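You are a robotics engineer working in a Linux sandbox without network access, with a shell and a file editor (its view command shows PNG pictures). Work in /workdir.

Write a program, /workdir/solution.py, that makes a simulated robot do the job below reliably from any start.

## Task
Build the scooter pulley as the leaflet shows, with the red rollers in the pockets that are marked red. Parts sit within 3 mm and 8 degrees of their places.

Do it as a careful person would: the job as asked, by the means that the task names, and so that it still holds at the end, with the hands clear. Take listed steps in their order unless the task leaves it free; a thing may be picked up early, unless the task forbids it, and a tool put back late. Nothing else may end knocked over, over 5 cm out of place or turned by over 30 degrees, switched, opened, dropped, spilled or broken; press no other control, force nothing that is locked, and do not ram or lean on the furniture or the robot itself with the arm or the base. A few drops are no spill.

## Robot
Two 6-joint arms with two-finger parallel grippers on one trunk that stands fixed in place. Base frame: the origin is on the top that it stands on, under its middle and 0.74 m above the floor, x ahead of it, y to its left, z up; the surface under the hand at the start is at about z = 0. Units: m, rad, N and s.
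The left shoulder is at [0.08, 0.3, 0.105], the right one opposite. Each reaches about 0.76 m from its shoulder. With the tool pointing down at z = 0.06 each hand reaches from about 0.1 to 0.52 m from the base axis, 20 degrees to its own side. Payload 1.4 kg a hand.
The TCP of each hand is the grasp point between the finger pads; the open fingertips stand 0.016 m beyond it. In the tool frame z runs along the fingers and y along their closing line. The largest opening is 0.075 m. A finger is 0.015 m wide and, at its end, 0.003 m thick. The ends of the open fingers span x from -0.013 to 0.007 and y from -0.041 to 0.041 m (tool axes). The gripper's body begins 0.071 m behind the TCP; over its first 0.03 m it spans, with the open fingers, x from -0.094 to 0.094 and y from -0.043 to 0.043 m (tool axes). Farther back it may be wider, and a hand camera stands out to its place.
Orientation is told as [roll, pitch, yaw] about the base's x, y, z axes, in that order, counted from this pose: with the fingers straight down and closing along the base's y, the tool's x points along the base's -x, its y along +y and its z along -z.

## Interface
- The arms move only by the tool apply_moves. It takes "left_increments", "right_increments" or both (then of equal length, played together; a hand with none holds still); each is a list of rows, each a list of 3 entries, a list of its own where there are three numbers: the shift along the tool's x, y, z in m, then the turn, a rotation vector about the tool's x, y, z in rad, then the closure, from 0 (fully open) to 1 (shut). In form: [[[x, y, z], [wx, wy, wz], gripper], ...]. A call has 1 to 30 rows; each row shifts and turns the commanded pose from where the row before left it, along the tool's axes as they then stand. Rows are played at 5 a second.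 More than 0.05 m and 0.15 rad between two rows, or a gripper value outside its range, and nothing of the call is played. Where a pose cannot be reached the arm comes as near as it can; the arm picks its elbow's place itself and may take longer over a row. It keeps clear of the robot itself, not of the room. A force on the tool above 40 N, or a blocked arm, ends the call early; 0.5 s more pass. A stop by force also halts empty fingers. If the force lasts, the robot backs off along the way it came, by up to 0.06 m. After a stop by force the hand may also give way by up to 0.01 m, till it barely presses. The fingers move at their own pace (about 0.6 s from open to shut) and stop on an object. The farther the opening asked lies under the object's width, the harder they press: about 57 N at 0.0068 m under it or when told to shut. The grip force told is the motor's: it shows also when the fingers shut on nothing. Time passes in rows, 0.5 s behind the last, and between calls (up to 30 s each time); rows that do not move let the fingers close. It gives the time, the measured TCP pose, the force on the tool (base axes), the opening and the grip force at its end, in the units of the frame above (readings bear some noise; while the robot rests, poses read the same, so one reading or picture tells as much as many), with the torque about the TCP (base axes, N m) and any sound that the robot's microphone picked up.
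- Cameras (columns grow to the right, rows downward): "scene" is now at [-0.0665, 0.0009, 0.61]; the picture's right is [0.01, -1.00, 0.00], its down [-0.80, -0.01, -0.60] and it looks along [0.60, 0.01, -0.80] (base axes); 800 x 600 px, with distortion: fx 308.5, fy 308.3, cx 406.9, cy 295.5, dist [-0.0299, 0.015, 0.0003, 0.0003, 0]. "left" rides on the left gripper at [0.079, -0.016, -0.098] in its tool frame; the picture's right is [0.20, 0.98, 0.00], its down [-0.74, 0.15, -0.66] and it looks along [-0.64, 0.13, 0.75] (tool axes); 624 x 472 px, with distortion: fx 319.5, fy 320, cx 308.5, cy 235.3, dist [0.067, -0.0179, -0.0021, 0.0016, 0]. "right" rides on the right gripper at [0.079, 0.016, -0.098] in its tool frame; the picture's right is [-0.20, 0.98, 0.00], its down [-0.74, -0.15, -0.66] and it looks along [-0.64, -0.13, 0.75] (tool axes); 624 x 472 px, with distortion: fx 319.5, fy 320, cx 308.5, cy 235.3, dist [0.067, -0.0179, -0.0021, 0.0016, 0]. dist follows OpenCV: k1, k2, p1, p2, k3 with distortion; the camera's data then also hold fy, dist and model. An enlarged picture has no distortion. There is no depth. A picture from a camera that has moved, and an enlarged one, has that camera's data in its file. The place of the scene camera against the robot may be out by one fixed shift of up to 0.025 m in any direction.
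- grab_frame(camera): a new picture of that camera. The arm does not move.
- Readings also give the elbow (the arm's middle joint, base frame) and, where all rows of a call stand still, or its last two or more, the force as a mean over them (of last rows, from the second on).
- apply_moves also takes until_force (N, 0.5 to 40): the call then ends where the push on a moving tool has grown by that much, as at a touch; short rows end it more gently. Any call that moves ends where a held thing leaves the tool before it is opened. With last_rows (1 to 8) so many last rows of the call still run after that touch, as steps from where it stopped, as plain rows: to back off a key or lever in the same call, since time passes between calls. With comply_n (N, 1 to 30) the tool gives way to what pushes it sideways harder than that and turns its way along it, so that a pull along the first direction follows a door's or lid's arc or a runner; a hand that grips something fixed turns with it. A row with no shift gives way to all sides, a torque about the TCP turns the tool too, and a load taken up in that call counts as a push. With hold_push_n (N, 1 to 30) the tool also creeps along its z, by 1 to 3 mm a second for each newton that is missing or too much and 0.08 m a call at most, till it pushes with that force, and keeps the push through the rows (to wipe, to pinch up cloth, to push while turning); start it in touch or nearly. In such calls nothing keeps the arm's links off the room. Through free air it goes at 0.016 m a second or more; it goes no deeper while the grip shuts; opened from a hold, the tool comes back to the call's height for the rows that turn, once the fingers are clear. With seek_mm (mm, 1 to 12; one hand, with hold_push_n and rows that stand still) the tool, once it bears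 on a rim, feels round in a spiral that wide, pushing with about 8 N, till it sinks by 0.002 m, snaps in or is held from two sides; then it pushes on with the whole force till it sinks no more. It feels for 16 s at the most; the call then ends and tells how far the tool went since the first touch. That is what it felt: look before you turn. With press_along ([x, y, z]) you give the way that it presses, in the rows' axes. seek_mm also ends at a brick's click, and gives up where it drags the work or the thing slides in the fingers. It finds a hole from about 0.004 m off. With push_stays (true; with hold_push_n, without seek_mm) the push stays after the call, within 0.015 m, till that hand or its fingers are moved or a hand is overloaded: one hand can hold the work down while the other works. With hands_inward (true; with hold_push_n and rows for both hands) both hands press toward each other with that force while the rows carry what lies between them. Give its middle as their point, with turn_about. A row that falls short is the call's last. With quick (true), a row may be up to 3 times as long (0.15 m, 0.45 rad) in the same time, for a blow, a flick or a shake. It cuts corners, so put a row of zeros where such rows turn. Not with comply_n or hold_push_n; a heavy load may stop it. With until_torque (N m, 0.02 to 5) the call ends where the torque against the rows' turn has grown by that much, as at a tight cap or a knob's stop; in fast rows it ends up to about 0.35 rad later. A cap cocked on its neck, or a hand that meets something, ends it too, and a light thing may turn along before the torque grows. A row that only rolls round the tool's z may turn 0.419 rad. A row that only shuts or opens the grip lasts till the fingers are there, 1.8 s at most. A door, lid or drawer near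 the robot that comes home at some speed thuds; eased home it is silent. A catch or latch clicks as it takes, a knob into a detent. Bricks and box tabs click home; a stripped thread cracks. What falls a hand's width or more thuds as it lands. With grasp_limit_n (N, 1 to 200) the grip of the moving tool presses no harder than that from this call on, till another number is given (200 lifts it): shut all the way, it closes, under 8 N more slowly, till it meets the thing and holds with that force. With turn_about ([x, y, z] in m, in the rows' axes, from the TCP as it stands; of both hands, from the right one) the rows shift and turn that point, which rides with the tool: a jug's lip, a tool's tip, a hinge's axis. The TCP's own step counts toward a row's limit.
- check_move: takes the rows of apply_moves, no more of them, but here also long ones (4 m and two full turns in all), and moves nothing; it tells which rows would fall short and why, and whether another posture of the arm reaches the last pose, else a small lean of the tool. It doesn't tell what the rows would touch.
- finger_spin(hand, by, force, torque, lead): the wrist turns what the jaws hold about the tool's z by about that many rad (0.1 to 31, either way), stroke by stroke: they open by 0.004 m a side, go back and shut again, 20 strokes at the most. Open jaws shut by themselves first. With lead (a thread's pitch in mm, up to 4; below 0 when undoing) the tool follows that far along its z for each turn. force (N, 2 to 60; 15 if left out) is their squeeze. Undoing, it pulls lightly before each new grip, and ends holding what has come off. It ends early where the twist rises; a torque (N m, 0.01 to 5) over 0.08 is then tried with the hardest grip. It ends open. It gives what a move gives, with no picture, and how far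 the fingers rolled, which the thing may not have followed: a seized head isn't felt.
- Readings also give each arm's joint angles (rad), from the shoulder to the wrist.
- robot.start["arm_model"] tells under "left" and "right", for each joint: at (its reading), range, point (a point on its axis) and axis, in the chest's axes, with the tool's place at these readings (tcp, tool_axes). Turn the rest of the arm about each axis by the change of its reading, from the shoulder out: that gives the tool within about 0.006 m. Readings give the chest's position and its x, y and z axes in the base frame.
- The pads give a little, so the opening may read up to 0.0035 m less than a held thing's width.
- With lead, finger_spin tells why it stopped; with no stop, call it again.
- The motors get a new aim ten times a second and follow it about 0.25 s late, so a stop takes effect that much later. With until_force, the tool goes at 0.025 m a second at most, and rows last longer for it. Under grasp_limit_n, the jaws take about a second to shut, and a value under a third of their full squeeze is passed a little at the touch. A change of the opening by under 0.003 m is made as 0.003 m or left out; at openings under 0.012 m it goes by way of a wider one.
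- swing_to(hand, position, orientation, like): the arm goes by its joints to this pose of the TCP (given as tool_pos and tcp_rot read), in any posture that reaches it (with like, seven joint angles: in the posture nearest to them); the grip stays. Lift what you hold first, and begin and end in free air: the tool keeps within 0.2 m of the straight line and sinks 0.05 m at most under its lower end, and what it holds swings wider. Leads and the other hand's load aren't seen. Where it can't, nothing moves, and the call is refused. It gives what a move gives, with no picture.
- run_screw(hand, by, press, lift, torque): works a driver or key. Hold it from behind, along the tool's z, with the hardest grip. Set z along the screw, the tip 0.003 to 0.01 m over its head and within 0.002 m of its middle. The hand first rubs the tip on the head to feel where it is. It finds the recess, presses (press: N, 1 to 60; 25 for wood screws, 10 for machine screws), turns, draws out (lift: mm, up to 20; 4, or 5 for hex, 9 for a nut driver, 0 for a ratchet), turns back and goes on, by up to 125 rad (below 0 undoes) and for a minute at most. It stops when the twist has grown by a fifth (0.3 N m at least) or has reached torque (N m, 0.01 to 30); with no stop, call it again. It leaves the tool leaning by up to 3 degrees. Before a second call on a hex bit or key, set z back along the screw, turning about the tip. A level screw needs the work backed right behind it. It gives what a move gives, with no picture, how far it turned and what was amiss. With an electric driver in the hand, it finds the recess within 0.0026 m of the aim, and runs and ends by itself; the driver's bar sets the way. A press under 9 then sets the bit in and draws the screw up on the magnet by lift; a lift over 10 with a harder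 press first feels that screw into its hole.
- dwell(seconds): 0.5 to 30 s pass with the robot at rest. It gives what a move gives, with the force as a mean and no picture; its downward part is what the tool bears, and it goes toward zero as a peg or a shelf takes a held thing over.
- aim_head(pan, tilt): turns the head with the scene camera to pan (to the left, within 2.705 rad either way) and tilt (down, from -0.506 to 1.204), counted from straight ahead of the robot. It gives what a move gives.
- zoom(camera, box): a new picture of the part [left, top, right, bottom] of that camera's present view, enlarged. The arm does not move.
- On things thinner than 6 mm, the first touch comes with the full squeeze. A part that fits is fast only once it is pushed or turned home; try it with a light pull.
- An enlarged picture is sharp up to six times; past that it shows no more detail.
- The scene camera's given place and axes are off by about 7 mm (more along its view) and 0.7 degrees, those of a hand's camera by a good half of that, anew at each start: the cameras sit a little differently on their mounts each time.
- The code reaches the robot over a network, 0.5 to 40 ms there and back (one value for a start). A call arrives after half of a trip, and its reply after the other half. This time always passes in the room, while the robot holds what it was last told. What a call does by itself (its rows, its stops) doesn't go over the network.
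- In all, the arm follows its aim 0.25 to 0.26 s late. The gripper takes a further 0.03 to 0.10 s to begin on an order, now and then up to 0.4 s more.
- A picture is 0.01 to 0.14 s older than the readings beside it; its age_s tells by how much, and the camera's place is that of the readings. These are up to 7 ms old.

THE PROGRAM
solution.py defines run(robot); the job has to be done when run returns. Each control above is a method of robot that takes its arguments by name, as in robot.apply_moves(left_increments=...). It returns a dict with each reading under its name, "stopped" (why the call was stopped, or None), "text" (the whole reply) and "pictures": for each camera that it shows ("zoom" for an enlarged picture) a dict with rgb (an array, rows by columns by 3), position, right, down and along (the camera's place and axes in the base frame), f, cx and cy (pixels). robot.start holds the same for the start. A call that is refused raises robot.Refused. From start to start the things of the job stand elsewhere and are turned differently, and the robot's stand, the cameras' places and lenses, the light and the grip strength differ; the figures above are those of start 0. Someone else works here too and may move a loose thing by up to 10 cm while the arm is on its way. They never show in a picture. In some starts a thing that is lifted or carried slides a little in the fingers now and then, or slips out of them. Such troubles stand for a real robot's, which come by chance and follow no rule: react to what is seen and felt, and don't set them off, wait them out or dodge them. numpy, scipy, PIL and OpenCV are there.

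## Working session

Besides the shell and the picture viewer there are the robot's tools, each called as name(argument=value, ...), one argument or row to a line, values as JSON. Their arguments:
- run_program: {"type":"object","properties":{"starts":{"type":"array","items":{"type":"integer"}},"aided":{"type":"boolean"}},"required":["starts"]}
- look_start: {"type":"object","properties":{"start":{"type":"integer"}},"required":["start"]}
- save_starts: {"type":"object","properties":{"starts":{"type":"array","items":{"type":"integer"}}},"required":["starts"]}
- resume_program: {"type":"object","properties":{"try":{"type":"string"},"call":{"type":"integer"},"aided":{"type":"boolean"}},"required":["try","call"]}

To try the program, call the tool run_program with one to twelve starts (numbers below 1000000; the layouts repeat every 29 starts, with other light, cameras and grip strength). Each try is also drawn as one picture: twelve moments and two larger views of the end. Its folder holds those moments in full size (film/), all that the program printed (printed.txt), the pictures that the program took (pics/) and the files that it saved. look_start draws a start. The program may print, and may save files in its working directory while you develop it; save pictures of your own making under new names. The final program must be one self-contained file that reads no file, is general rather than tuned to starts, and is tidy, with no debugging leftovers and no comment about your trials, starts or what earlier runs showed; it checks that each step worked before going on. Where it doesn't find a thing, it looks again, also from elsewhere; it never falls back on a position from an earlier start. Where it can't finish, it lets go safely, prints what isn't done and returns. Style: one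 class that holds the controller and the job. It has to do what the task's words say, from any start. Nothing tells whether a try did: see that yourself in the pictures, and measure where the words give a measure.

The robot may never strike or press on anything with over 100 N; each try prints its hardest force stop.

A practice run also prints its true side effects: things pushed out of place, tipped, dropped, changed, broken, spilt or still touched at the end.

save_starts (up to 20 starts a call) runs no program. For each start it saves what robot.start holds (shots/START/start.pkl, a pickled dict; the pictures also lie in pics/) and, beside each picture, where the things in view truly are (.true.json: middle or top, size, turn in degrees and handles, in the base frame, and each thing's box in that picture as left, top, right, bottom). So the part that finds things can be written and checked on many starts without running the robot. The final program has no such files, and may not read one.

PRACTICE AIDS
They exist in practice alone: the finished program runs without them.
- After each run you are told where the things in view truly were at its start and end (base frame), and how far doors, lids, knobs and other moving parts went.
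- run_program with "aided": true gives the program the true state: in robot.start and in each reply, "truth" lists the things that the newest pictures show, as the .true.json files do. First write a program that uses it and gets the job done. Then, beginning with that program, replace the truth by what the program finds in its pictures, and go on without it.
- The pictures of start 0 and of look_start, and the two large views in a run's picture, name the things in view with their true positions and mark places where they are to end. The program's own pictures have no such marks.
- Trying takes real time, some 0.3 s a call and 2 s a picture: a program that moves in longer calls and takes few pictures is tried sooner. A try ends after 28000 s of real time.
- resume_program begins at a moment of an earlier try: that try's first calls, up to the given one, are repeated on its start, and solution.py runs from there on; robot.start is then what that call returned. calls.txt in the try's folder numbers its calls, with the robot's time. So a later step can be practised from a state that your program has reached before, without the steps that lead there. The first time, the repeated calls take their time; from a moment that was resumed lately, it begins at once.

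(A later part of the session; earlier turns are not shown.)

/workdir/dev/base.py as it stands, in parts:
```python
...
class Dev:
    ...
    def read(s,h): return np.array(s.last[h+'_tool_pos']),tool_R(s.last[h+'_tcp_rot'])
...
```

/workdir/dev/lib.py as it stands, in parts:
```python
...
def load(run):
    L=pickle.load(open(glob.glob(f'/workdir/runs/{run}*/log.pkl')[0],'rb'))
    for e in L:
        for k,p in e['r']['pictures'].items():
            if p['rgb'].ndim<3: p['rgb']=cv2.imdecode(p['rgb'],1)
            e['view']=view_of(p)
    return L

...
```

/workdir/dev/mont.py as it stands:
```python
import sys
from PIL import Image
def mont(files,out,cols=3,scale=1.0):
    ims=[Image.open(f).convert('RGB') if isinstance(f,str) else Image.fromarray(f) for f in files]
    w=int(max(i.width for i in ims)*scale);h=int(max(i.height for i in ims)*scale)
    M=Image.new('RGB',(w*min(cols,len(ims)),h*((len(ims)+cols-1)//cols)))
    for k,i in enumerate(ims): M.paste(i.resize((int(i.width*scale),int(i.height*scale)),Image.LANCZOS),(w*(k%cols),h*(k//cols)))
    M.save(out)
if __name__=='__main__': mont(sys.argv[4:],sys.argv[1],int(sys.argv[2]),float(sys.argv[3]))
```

View /workdir/pics/m1.png

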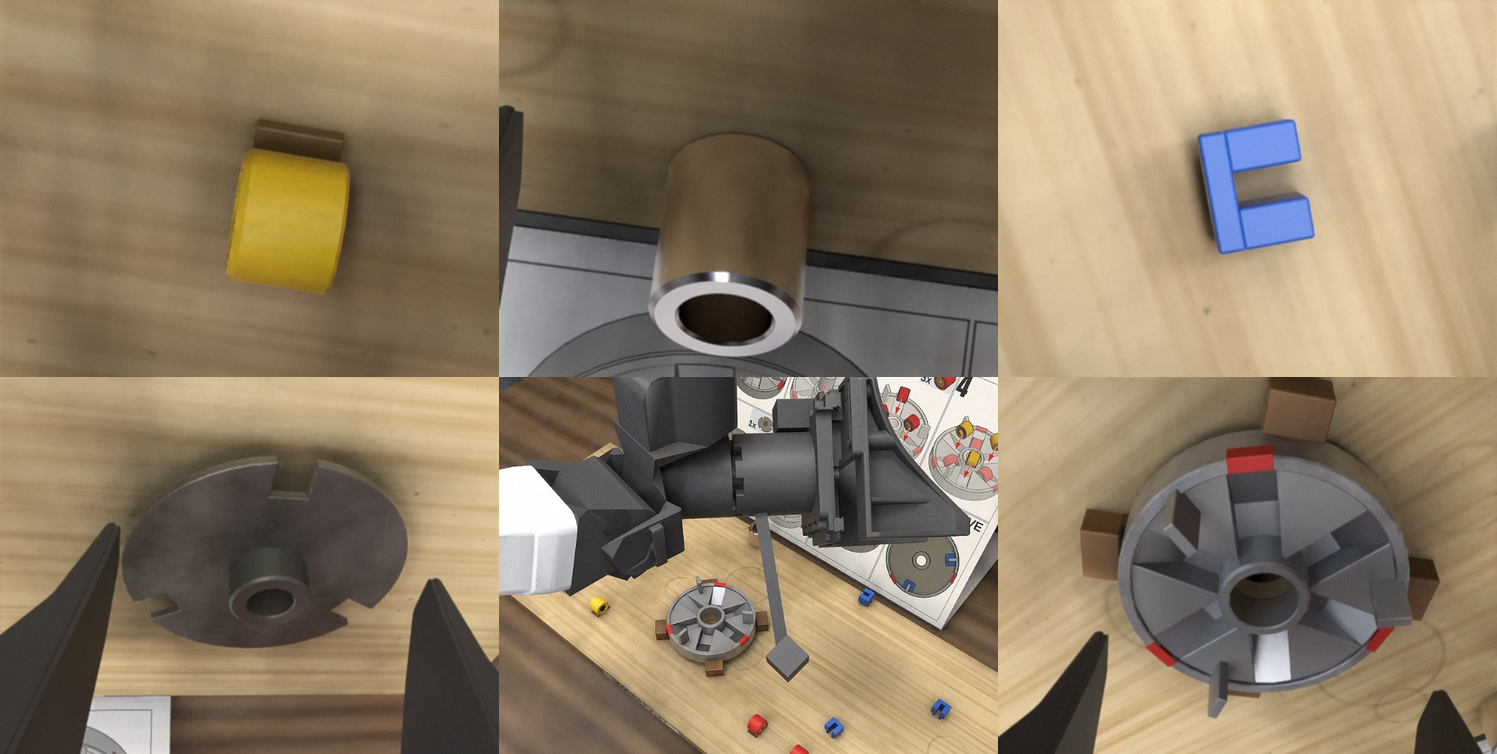

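```bash
cd /workdir && python -c "
exec(open('dev/lib.py').read())
L=load('003');L4=load('004')
ims=[e['view'].rgb for e in L if 'view' in e]
mont([cv2.resize(i,(624,472)) for i in ims],'pics/m2.png',4,0.7)
ims=[e['view'].rgb for e in L4 if 'view' in e and e['tag'] in ('hand',)]+[e['view'].rgb for e in L4 if 'view' in e and e['tag']=='sheave' and e['name']=='grab_frame'][:3]
mont([cv2.resize(i,(624,472)) for i in ims],'pics/m3.png',4,0.7)
"
```

```text
(no output)
```

View /workdir/pics/m2.png

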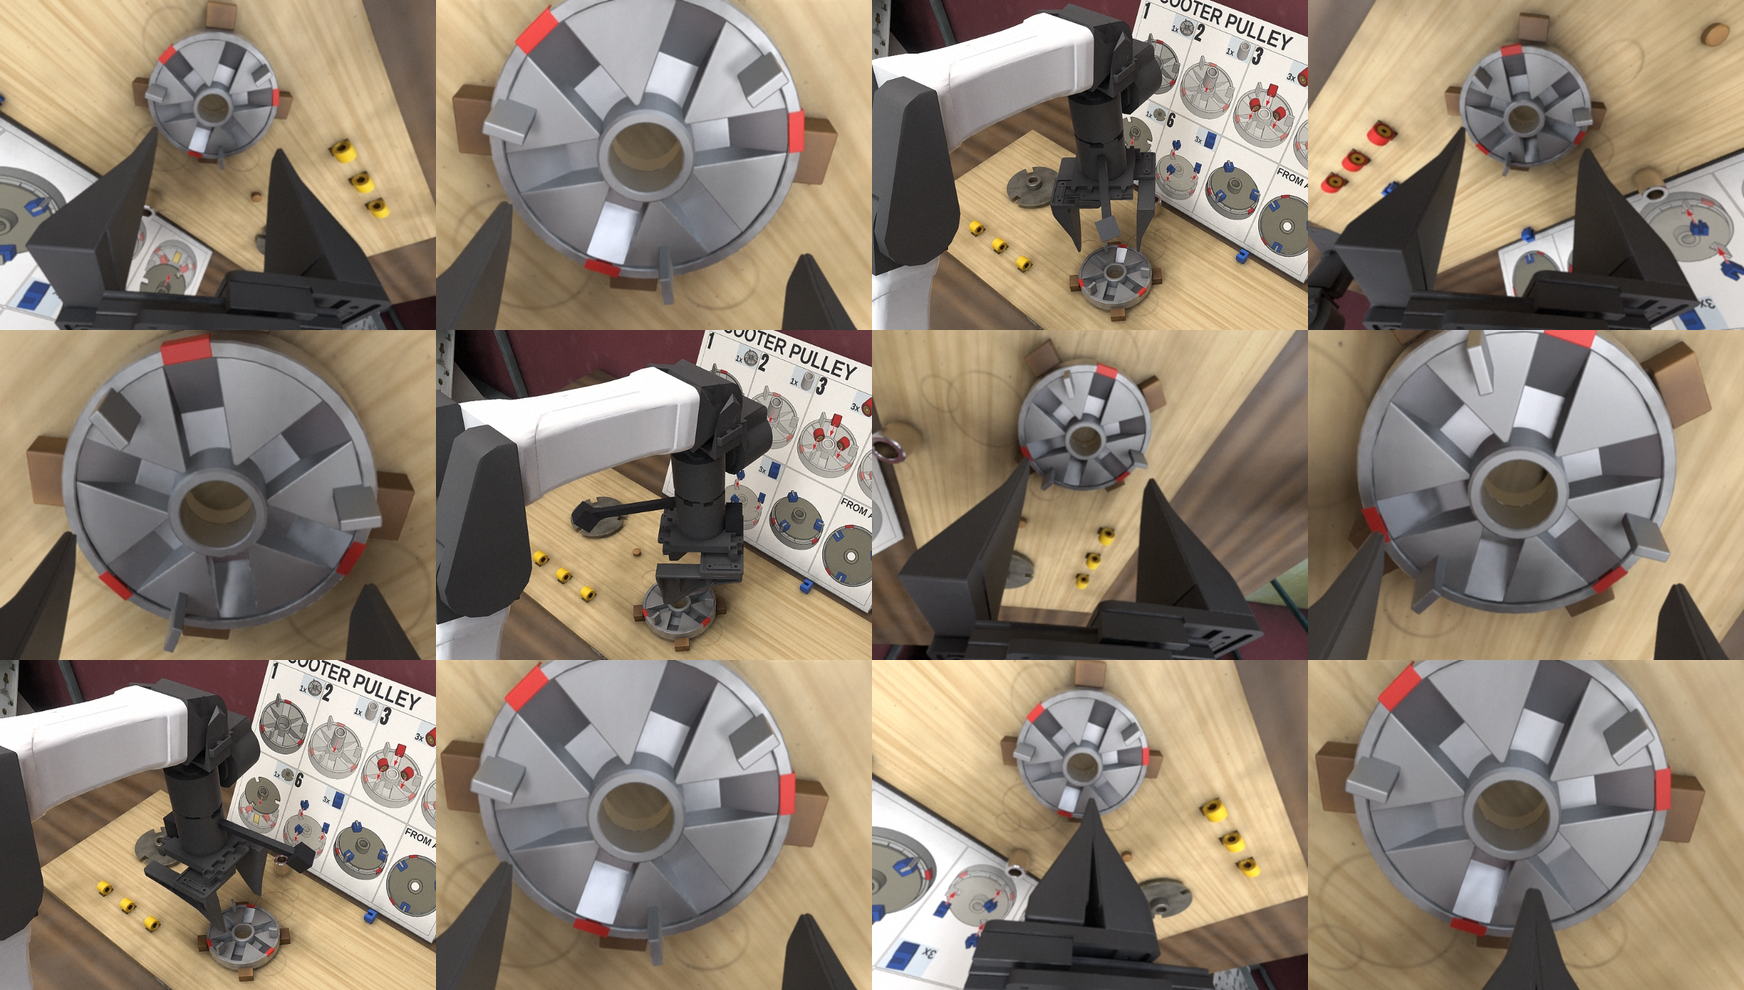

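View /workdir/pics/m3.png

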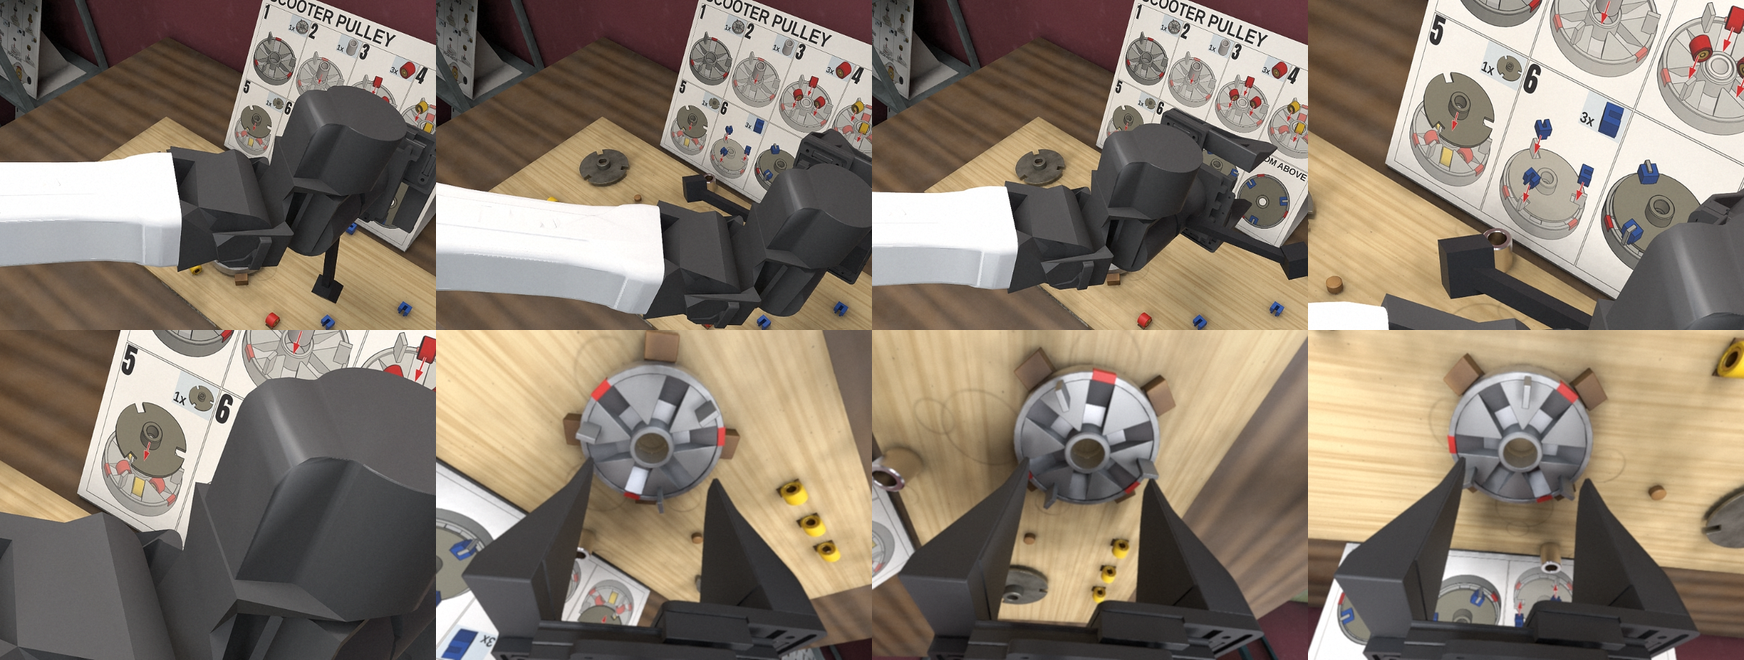

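```bash
cd /workdir && python -c "
exec(open('dev/lib.py').read())
ims=[pickle.load(open(f'shots/{s}/start.pkl','rb'))['pictures']['scene']['rgb'][80:520,80:720] for s in range(20)]
mont(ims,'pics/m1.png',5,0.55)
st=pickle.load(open('shots/0/start.pkl','rb'));print({k:v for k,v in st.items() if k not in('pictures','arm_model','text')});print({k:v for k,v in st['pictures']['left'].items() if k!='rgb'})
L=load('007');e=[e for e in L if e['name']=='zoom'][0];print(e['kw'],{k:v for k,v in e['r']['pictures']['zoom'].items() if k!='rgb'},e['r']['text']);print([e for e in L if e['name']=='apply_moves'][0]['r'])
"; cat dev/e5.py
```

```text
{'stopped': None, 'clock': 0.0, 'left_tool_pos': [0.3968, 0.2948, 0.1245], 'left_tcp_rot': [-0.009, 0.007, 0.0], 'left_contact_force': [0.3, 1.1, -0.3], 'left_wrist_torque': [0.01, 0.01, 0.01], 'left_finger_gap': 0.075, 'left_grasp_force': 0.0, 'left_joint angles': [0.01, 0.435, 0.0, 1.297, 1.417, 1.562, 0.009], 'left_elbow': [0.191, 0.2989, 0.345], 'right_tool_pos': [0.3051, -0.2954, 0.1272], 'right_tcp_rot': [0.009, 0.005, -0.002], 'right_contact_force': [0.4, -0.1, -0.1], 'right_wrist_torque': [-0.03, 0.01, -0.02], 'right_finger_gap': 0.075, 'right_grasp_force': 0.1, 'right_joint angles': [0.01, 0.07, 0.0, 1.745, 1.332, 1.562, 0.012], 'right_elbow': [0.0979, -0.3, 0.3678], 'chest position': [0.0, -0.0001, 0.1049], 'chest axes': [[1.0, 0.0, 0.0], [0.0, 1.0, 0.0], [0.0, 0.0, 1.0]], 'head pan, tilt': [0.01, 0.932]}
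{'position': array([0.3195, 0.2807, 0.2232]), 'right': array([-0.2016,  0.9794, -0.0075]), 'down': array([0.7439, 0.1582, 0.6492]), 'along': array([ 0.6371,  0.1253, -0.7606]), 'f': 319.5, 'cx': 308.5, 'cy': 235.3, 'fy': 320.0, 'dist': array([ 0.067 , -0.0179, -0.0021,  0.0016,  0.    ]), 'model': 'radial', 'age_s': 0.063}
{'camera': 'left', 'box': [155, 30, 464, 264]} {'position': array([0.2632, 0.1175, 0.1952]), 'right': array([ 0.3873,  0.9218, -0.0118]), 'down': array([ 0.6912, -0.2819,  0.6654]), 'along': array([ 0.6101, -0.2659, -0.7464]), 'f': 654.5, 'cx': 310.6, 'cy': 410.4, 'age_s': 0.08} 2.05 times; it has an f, cx and cy of its own
{'stopped': None, 'text': "clock: 2.2\nleft_tool_pos: [0.3353, 0.0862, 0.1159]\nleft_tcp_rot: [-0.007, -0.009, -0.6]\nleft_contact_force: [-0.8, 0.9, 0.4]\nleft_wrist_torque: [0.0, 0.01, 0.02]\nleft_finger_gap: 0.075\nleft_grasp_force: 0.1\nleft_joint angles: [0.651, 0.466, 0.0, 1.285, 1.384, 1.564, 0.051]\nleft_elbow: [0.1701, 0.2159, 0.3411]\nright_tool_pos: [0.3051, -0.2953, 0.1272]\nright_tcp_rot: [0.009, 0.005, 0.0]\nright_contact_force: [-0.3, -0.4, 0.2]\nright_wrist_torque: [-0.04, -0.02, 0.0]\nright_finger_gap: 0.075\nright_grasp_force: 0.0\nright_joint angles: [0.01, 0.07, 0.0, 1.745, 1.332, 1.562, 0.012]\nright_elbow: [0.0979, -0.3, 0.3678]\nleft joints allow a turn about the tool's z of: [2.094, -2.094]\nchest position: [0.0, -0.0001, 0.1049]\nchest axes: [[1.0, 0.0, 0.0], [0.0, 1.0, 0.0], [0.0, 0.0, 1.0]]\nhead pan, tilt: [0.01, 0.932]", 'clock': 2.2, 'left_tool_pos': [0.3353, 0.0862, 0.1159], 'left_tcp_rot': [-0.007, -0.009, -0.6], 'left_contact_force': [-0.8, 0.9, 0.4], 'left_wrist_torque': [0.0, 0.01, 0.02], 'left_finger_gap': 0.075, 'left_grasp_force': 0.1, 'left_joint angles': [0.651, 0.466, 0.0, 1.285, 1.384, 1.564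, 0.051], 'left_elbow': [0.1701, 0.2159, 0.3411], 'right_tool_pos': [0.3051, -0.2953, 0.1272], 'right_tcp_rot': [0.009, 0.005, 0.0], 'right_contact_force': [-0.3, -0.4, 0.2], 'right_wrist_torque': [-0.04, -0.02, 0.0], 'right_finger_gap': 0.075, 'right_grasp_force': 0.0, 'right_joint angles': [0.01, 0.07, 0.0, 1.745, 1.332, 1.562, 0.012], 'right_elbow': [0.0979, -0.3, 0.3678], "left joints allow a turn about the tool's z of": [2.094, -2.094], 'chest position': [0.0, -0.0001, 0.1049], 'chest axes': [[1.0, 0.0, 0.0], [0.0, 1.0, 0.0], [0.0, 0.0, 1.0]], 'head pan, tilt': [0.01, 0.932], 'truth': [{'name': 'red roller', 'centre': [0.206, 0.031, 0.024], 'size': [0.018, 0.018, 0.014], 'yaw': -40.0, 'tilt': 90, 'foot_top_z': [0.015, 0.033]}, {'name': 'yellow roller', 'centre': [0.365, 0.224, 0.024], 'size': [0.018, 0.018, 0.014], 'yaw': -40.0, 'tilt': 90, 'foot_top_z': [0.015, 0.033]}, {'name': 'red roller', 'centre': [0.171, -0.011, 0.024], 'size': [0.018, 0.018, 0.014], 'yaw': -40.0, 'tilt': 90, 'foot_top_z': [0.015, 0.033]}, {'name': 'yellow roller', 'centre': [0.4, 0.267, 0.024], 'size': [0.018, 0.018, 0.014], 'yaw': -40.0, 'tilt': 90, 'foot_top_z': [0.015, 0.033]}, {'name': 'red roller', 'centre': [0.136, -0.053, 0.024], 'size': [0.018, 0.018, 0.014], 'yaw': -40.0, 'tilt': 90, 'foot_top_z': [0.015, 0.033]}, {'name': 'yellow roller', 'centre': [0.435, 0.309, 0.024], 'size': [0.018, 0.018, 0.014], 'yaw': -40.0, 'tilt': 90, 'foot_top_z': [0.015, 0.033]}, {'name': 'pulley boss', 'centre': [0.476, 0.033, 0.029], 'size': [0.024, 0.024, 0.028], 'yaw': 7.0, 'tilt': 0, 'foot_top_z': [0.015, 0.043]}, {'name': 'ramp plate', 'centre': [0.528, 0.232, 0.03], 'size': [0.092, 0.092, 0.015], 'yaw': -130.0, 'tilt': 0, 'foot_top_z': [0.022, 0.037]}, {'name': 'guide shoe', 'centre': [0.201, -0.049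, 0.023], 'size': [0.013, 0.016, 0.015], 'yaw': 131.0, 'tilt': 0, 'foot_top_z': [0.015, 0.03]}, {'name': 'guide shoe', 'centre': [0.375, -0.1, 0.023], 'size': [0.013, 0.016, 0.015], 'yaw': 52.0, 'tilt': 0, 'foot_top_z': [0.015, 0.03]}, {'name': 'guide shoe', 'centre': [0.222, -0.165, 0.023], 'size': [0.013, 0.016, 0.015], 'yaw': 139.0, 'tilt': 0, 'foot_top_z': [0.015, 0.03]}, {'name': 'pulley sheave', 'centre': [0.336, 0.086, 0.037], 'size': [0.104, 0.104, 0.043], 'yaw': -130.0, 'tilt': 0, 'foot_top_z': [0.015, 0.058]}, {'name': 'pulley board', 'centre': [0.351, 0.073, 0.015], 'size': [0.72, 0.28, 0.029], 'yaw': -130.0, 'tilt': 0, 'foot_top_z': [0.0, 0.029]}, {'name': 'leaflet', 'centre': [0.548, -0.089, 0.133], 'size': [0.42, 0.193, 0.265], 'yaw': -130.0, 'tilt': 0, 'foot_top_z': [0.0, 0.265]}], 'pictures': {}}
def run(robot):
    d=Dev(robot); h='left'
    TT={t['name']:np.array(t['centre']) for t in robot.start['truth']}
    S=TT['pulley sheave']
    try:
        T0=pose(upright(-0.6),S+[0,0,0.055]); d.move(h,shifted(T0,[0,0,.02])); d.move(h,T0)
        for k in range(4): d.zoom(h,S,0.125,'rest')
        for k in range(3): d.call('dwell',seconds=1); d.zoom(h,S,0.125,'rest')
        for k in range(3): d.play(h,[d.cmd[h]]); d.zoom(h,S,0.125,'rest')
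        def visit(P,R,back,size,tag):
            T=pose(R,P-R@[-0.8*back,0,back+.005]); d.move(h,shifted(d.cmd[h],[0,0,max(0,.095-d.cmd[h][2,3])])); d.move(h,shifted(T,[0,0,max(0,.095-T[2,3])])); d.move(h,T); d.zoom(h,P,size,tag)
        for yaw,tilt in ((-0.7,0.3),(0.4,0.4),(-1.6,0.4),(1.2,0.4)): visit(TT['ramp plate'],ry(-tilt)@upright(yaw),0.04,0.12,'plate')
        for yaw,tilt in ((-0.7,0.0),(0.87,0.0),(0.1,0.2),(-1.5,0)): visit(np.array([0.4,0.267,0.024]),ry(-tilt)@upright(yaw),0.03,0.05,'roller')
        for yaw,tilt in ((-0.7,0.3),(-.1,0.3),(-1.3,0.3)): visit(TT['pulley boss'],rz(-.6)@ry(-tilt)@upright(yaw+.6),0.035,0.06,'boss')
        for yaw,tilt in ((-0.7,0.0),(-2.2,0.0)): visit(np.array([0.206,0.031,0.024]),upright(yaw),0.03,0.05,'red')
        for yaw,tilt in ((-0.86,-0.5),(-2.4,-.6),(.4,-.6)): visit(np.array([0.201,-0.049,0.023]),rz(yaw)@ry(-tilt)@upright(0),0.06,0.05,'shoe') if inverse(h,pose(rz(yaw)@ry(-tilt)@upright(0),[.2,-.03,.1]))[1]>.1 else print('skip')
        d.move(h,shifted(d.cmd[h],[0,0,max(0,.11-d.cmd[h][2,3])]))
        P=np.array([0.22,-0.1,0.3]);z=np.array([0.12,-1,0.]);z=unit(z);e=d.view['scene'].told[:3,3]-P;e=unit(e-z*(e@z))
        for x in (np.cross(e,z),-np.cross(e,z),e,-e):
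            T=pose(np.c_[x,np.cross(z,x),z],P)
            if inverse(h,T)[1]>0.03:
                d.move(h,T); d.zoom('scene',P-z*.12,0.25,'hand'); d.zoom('scene',P-z*.03,0.11,'hand')
    finally: d.save()
```

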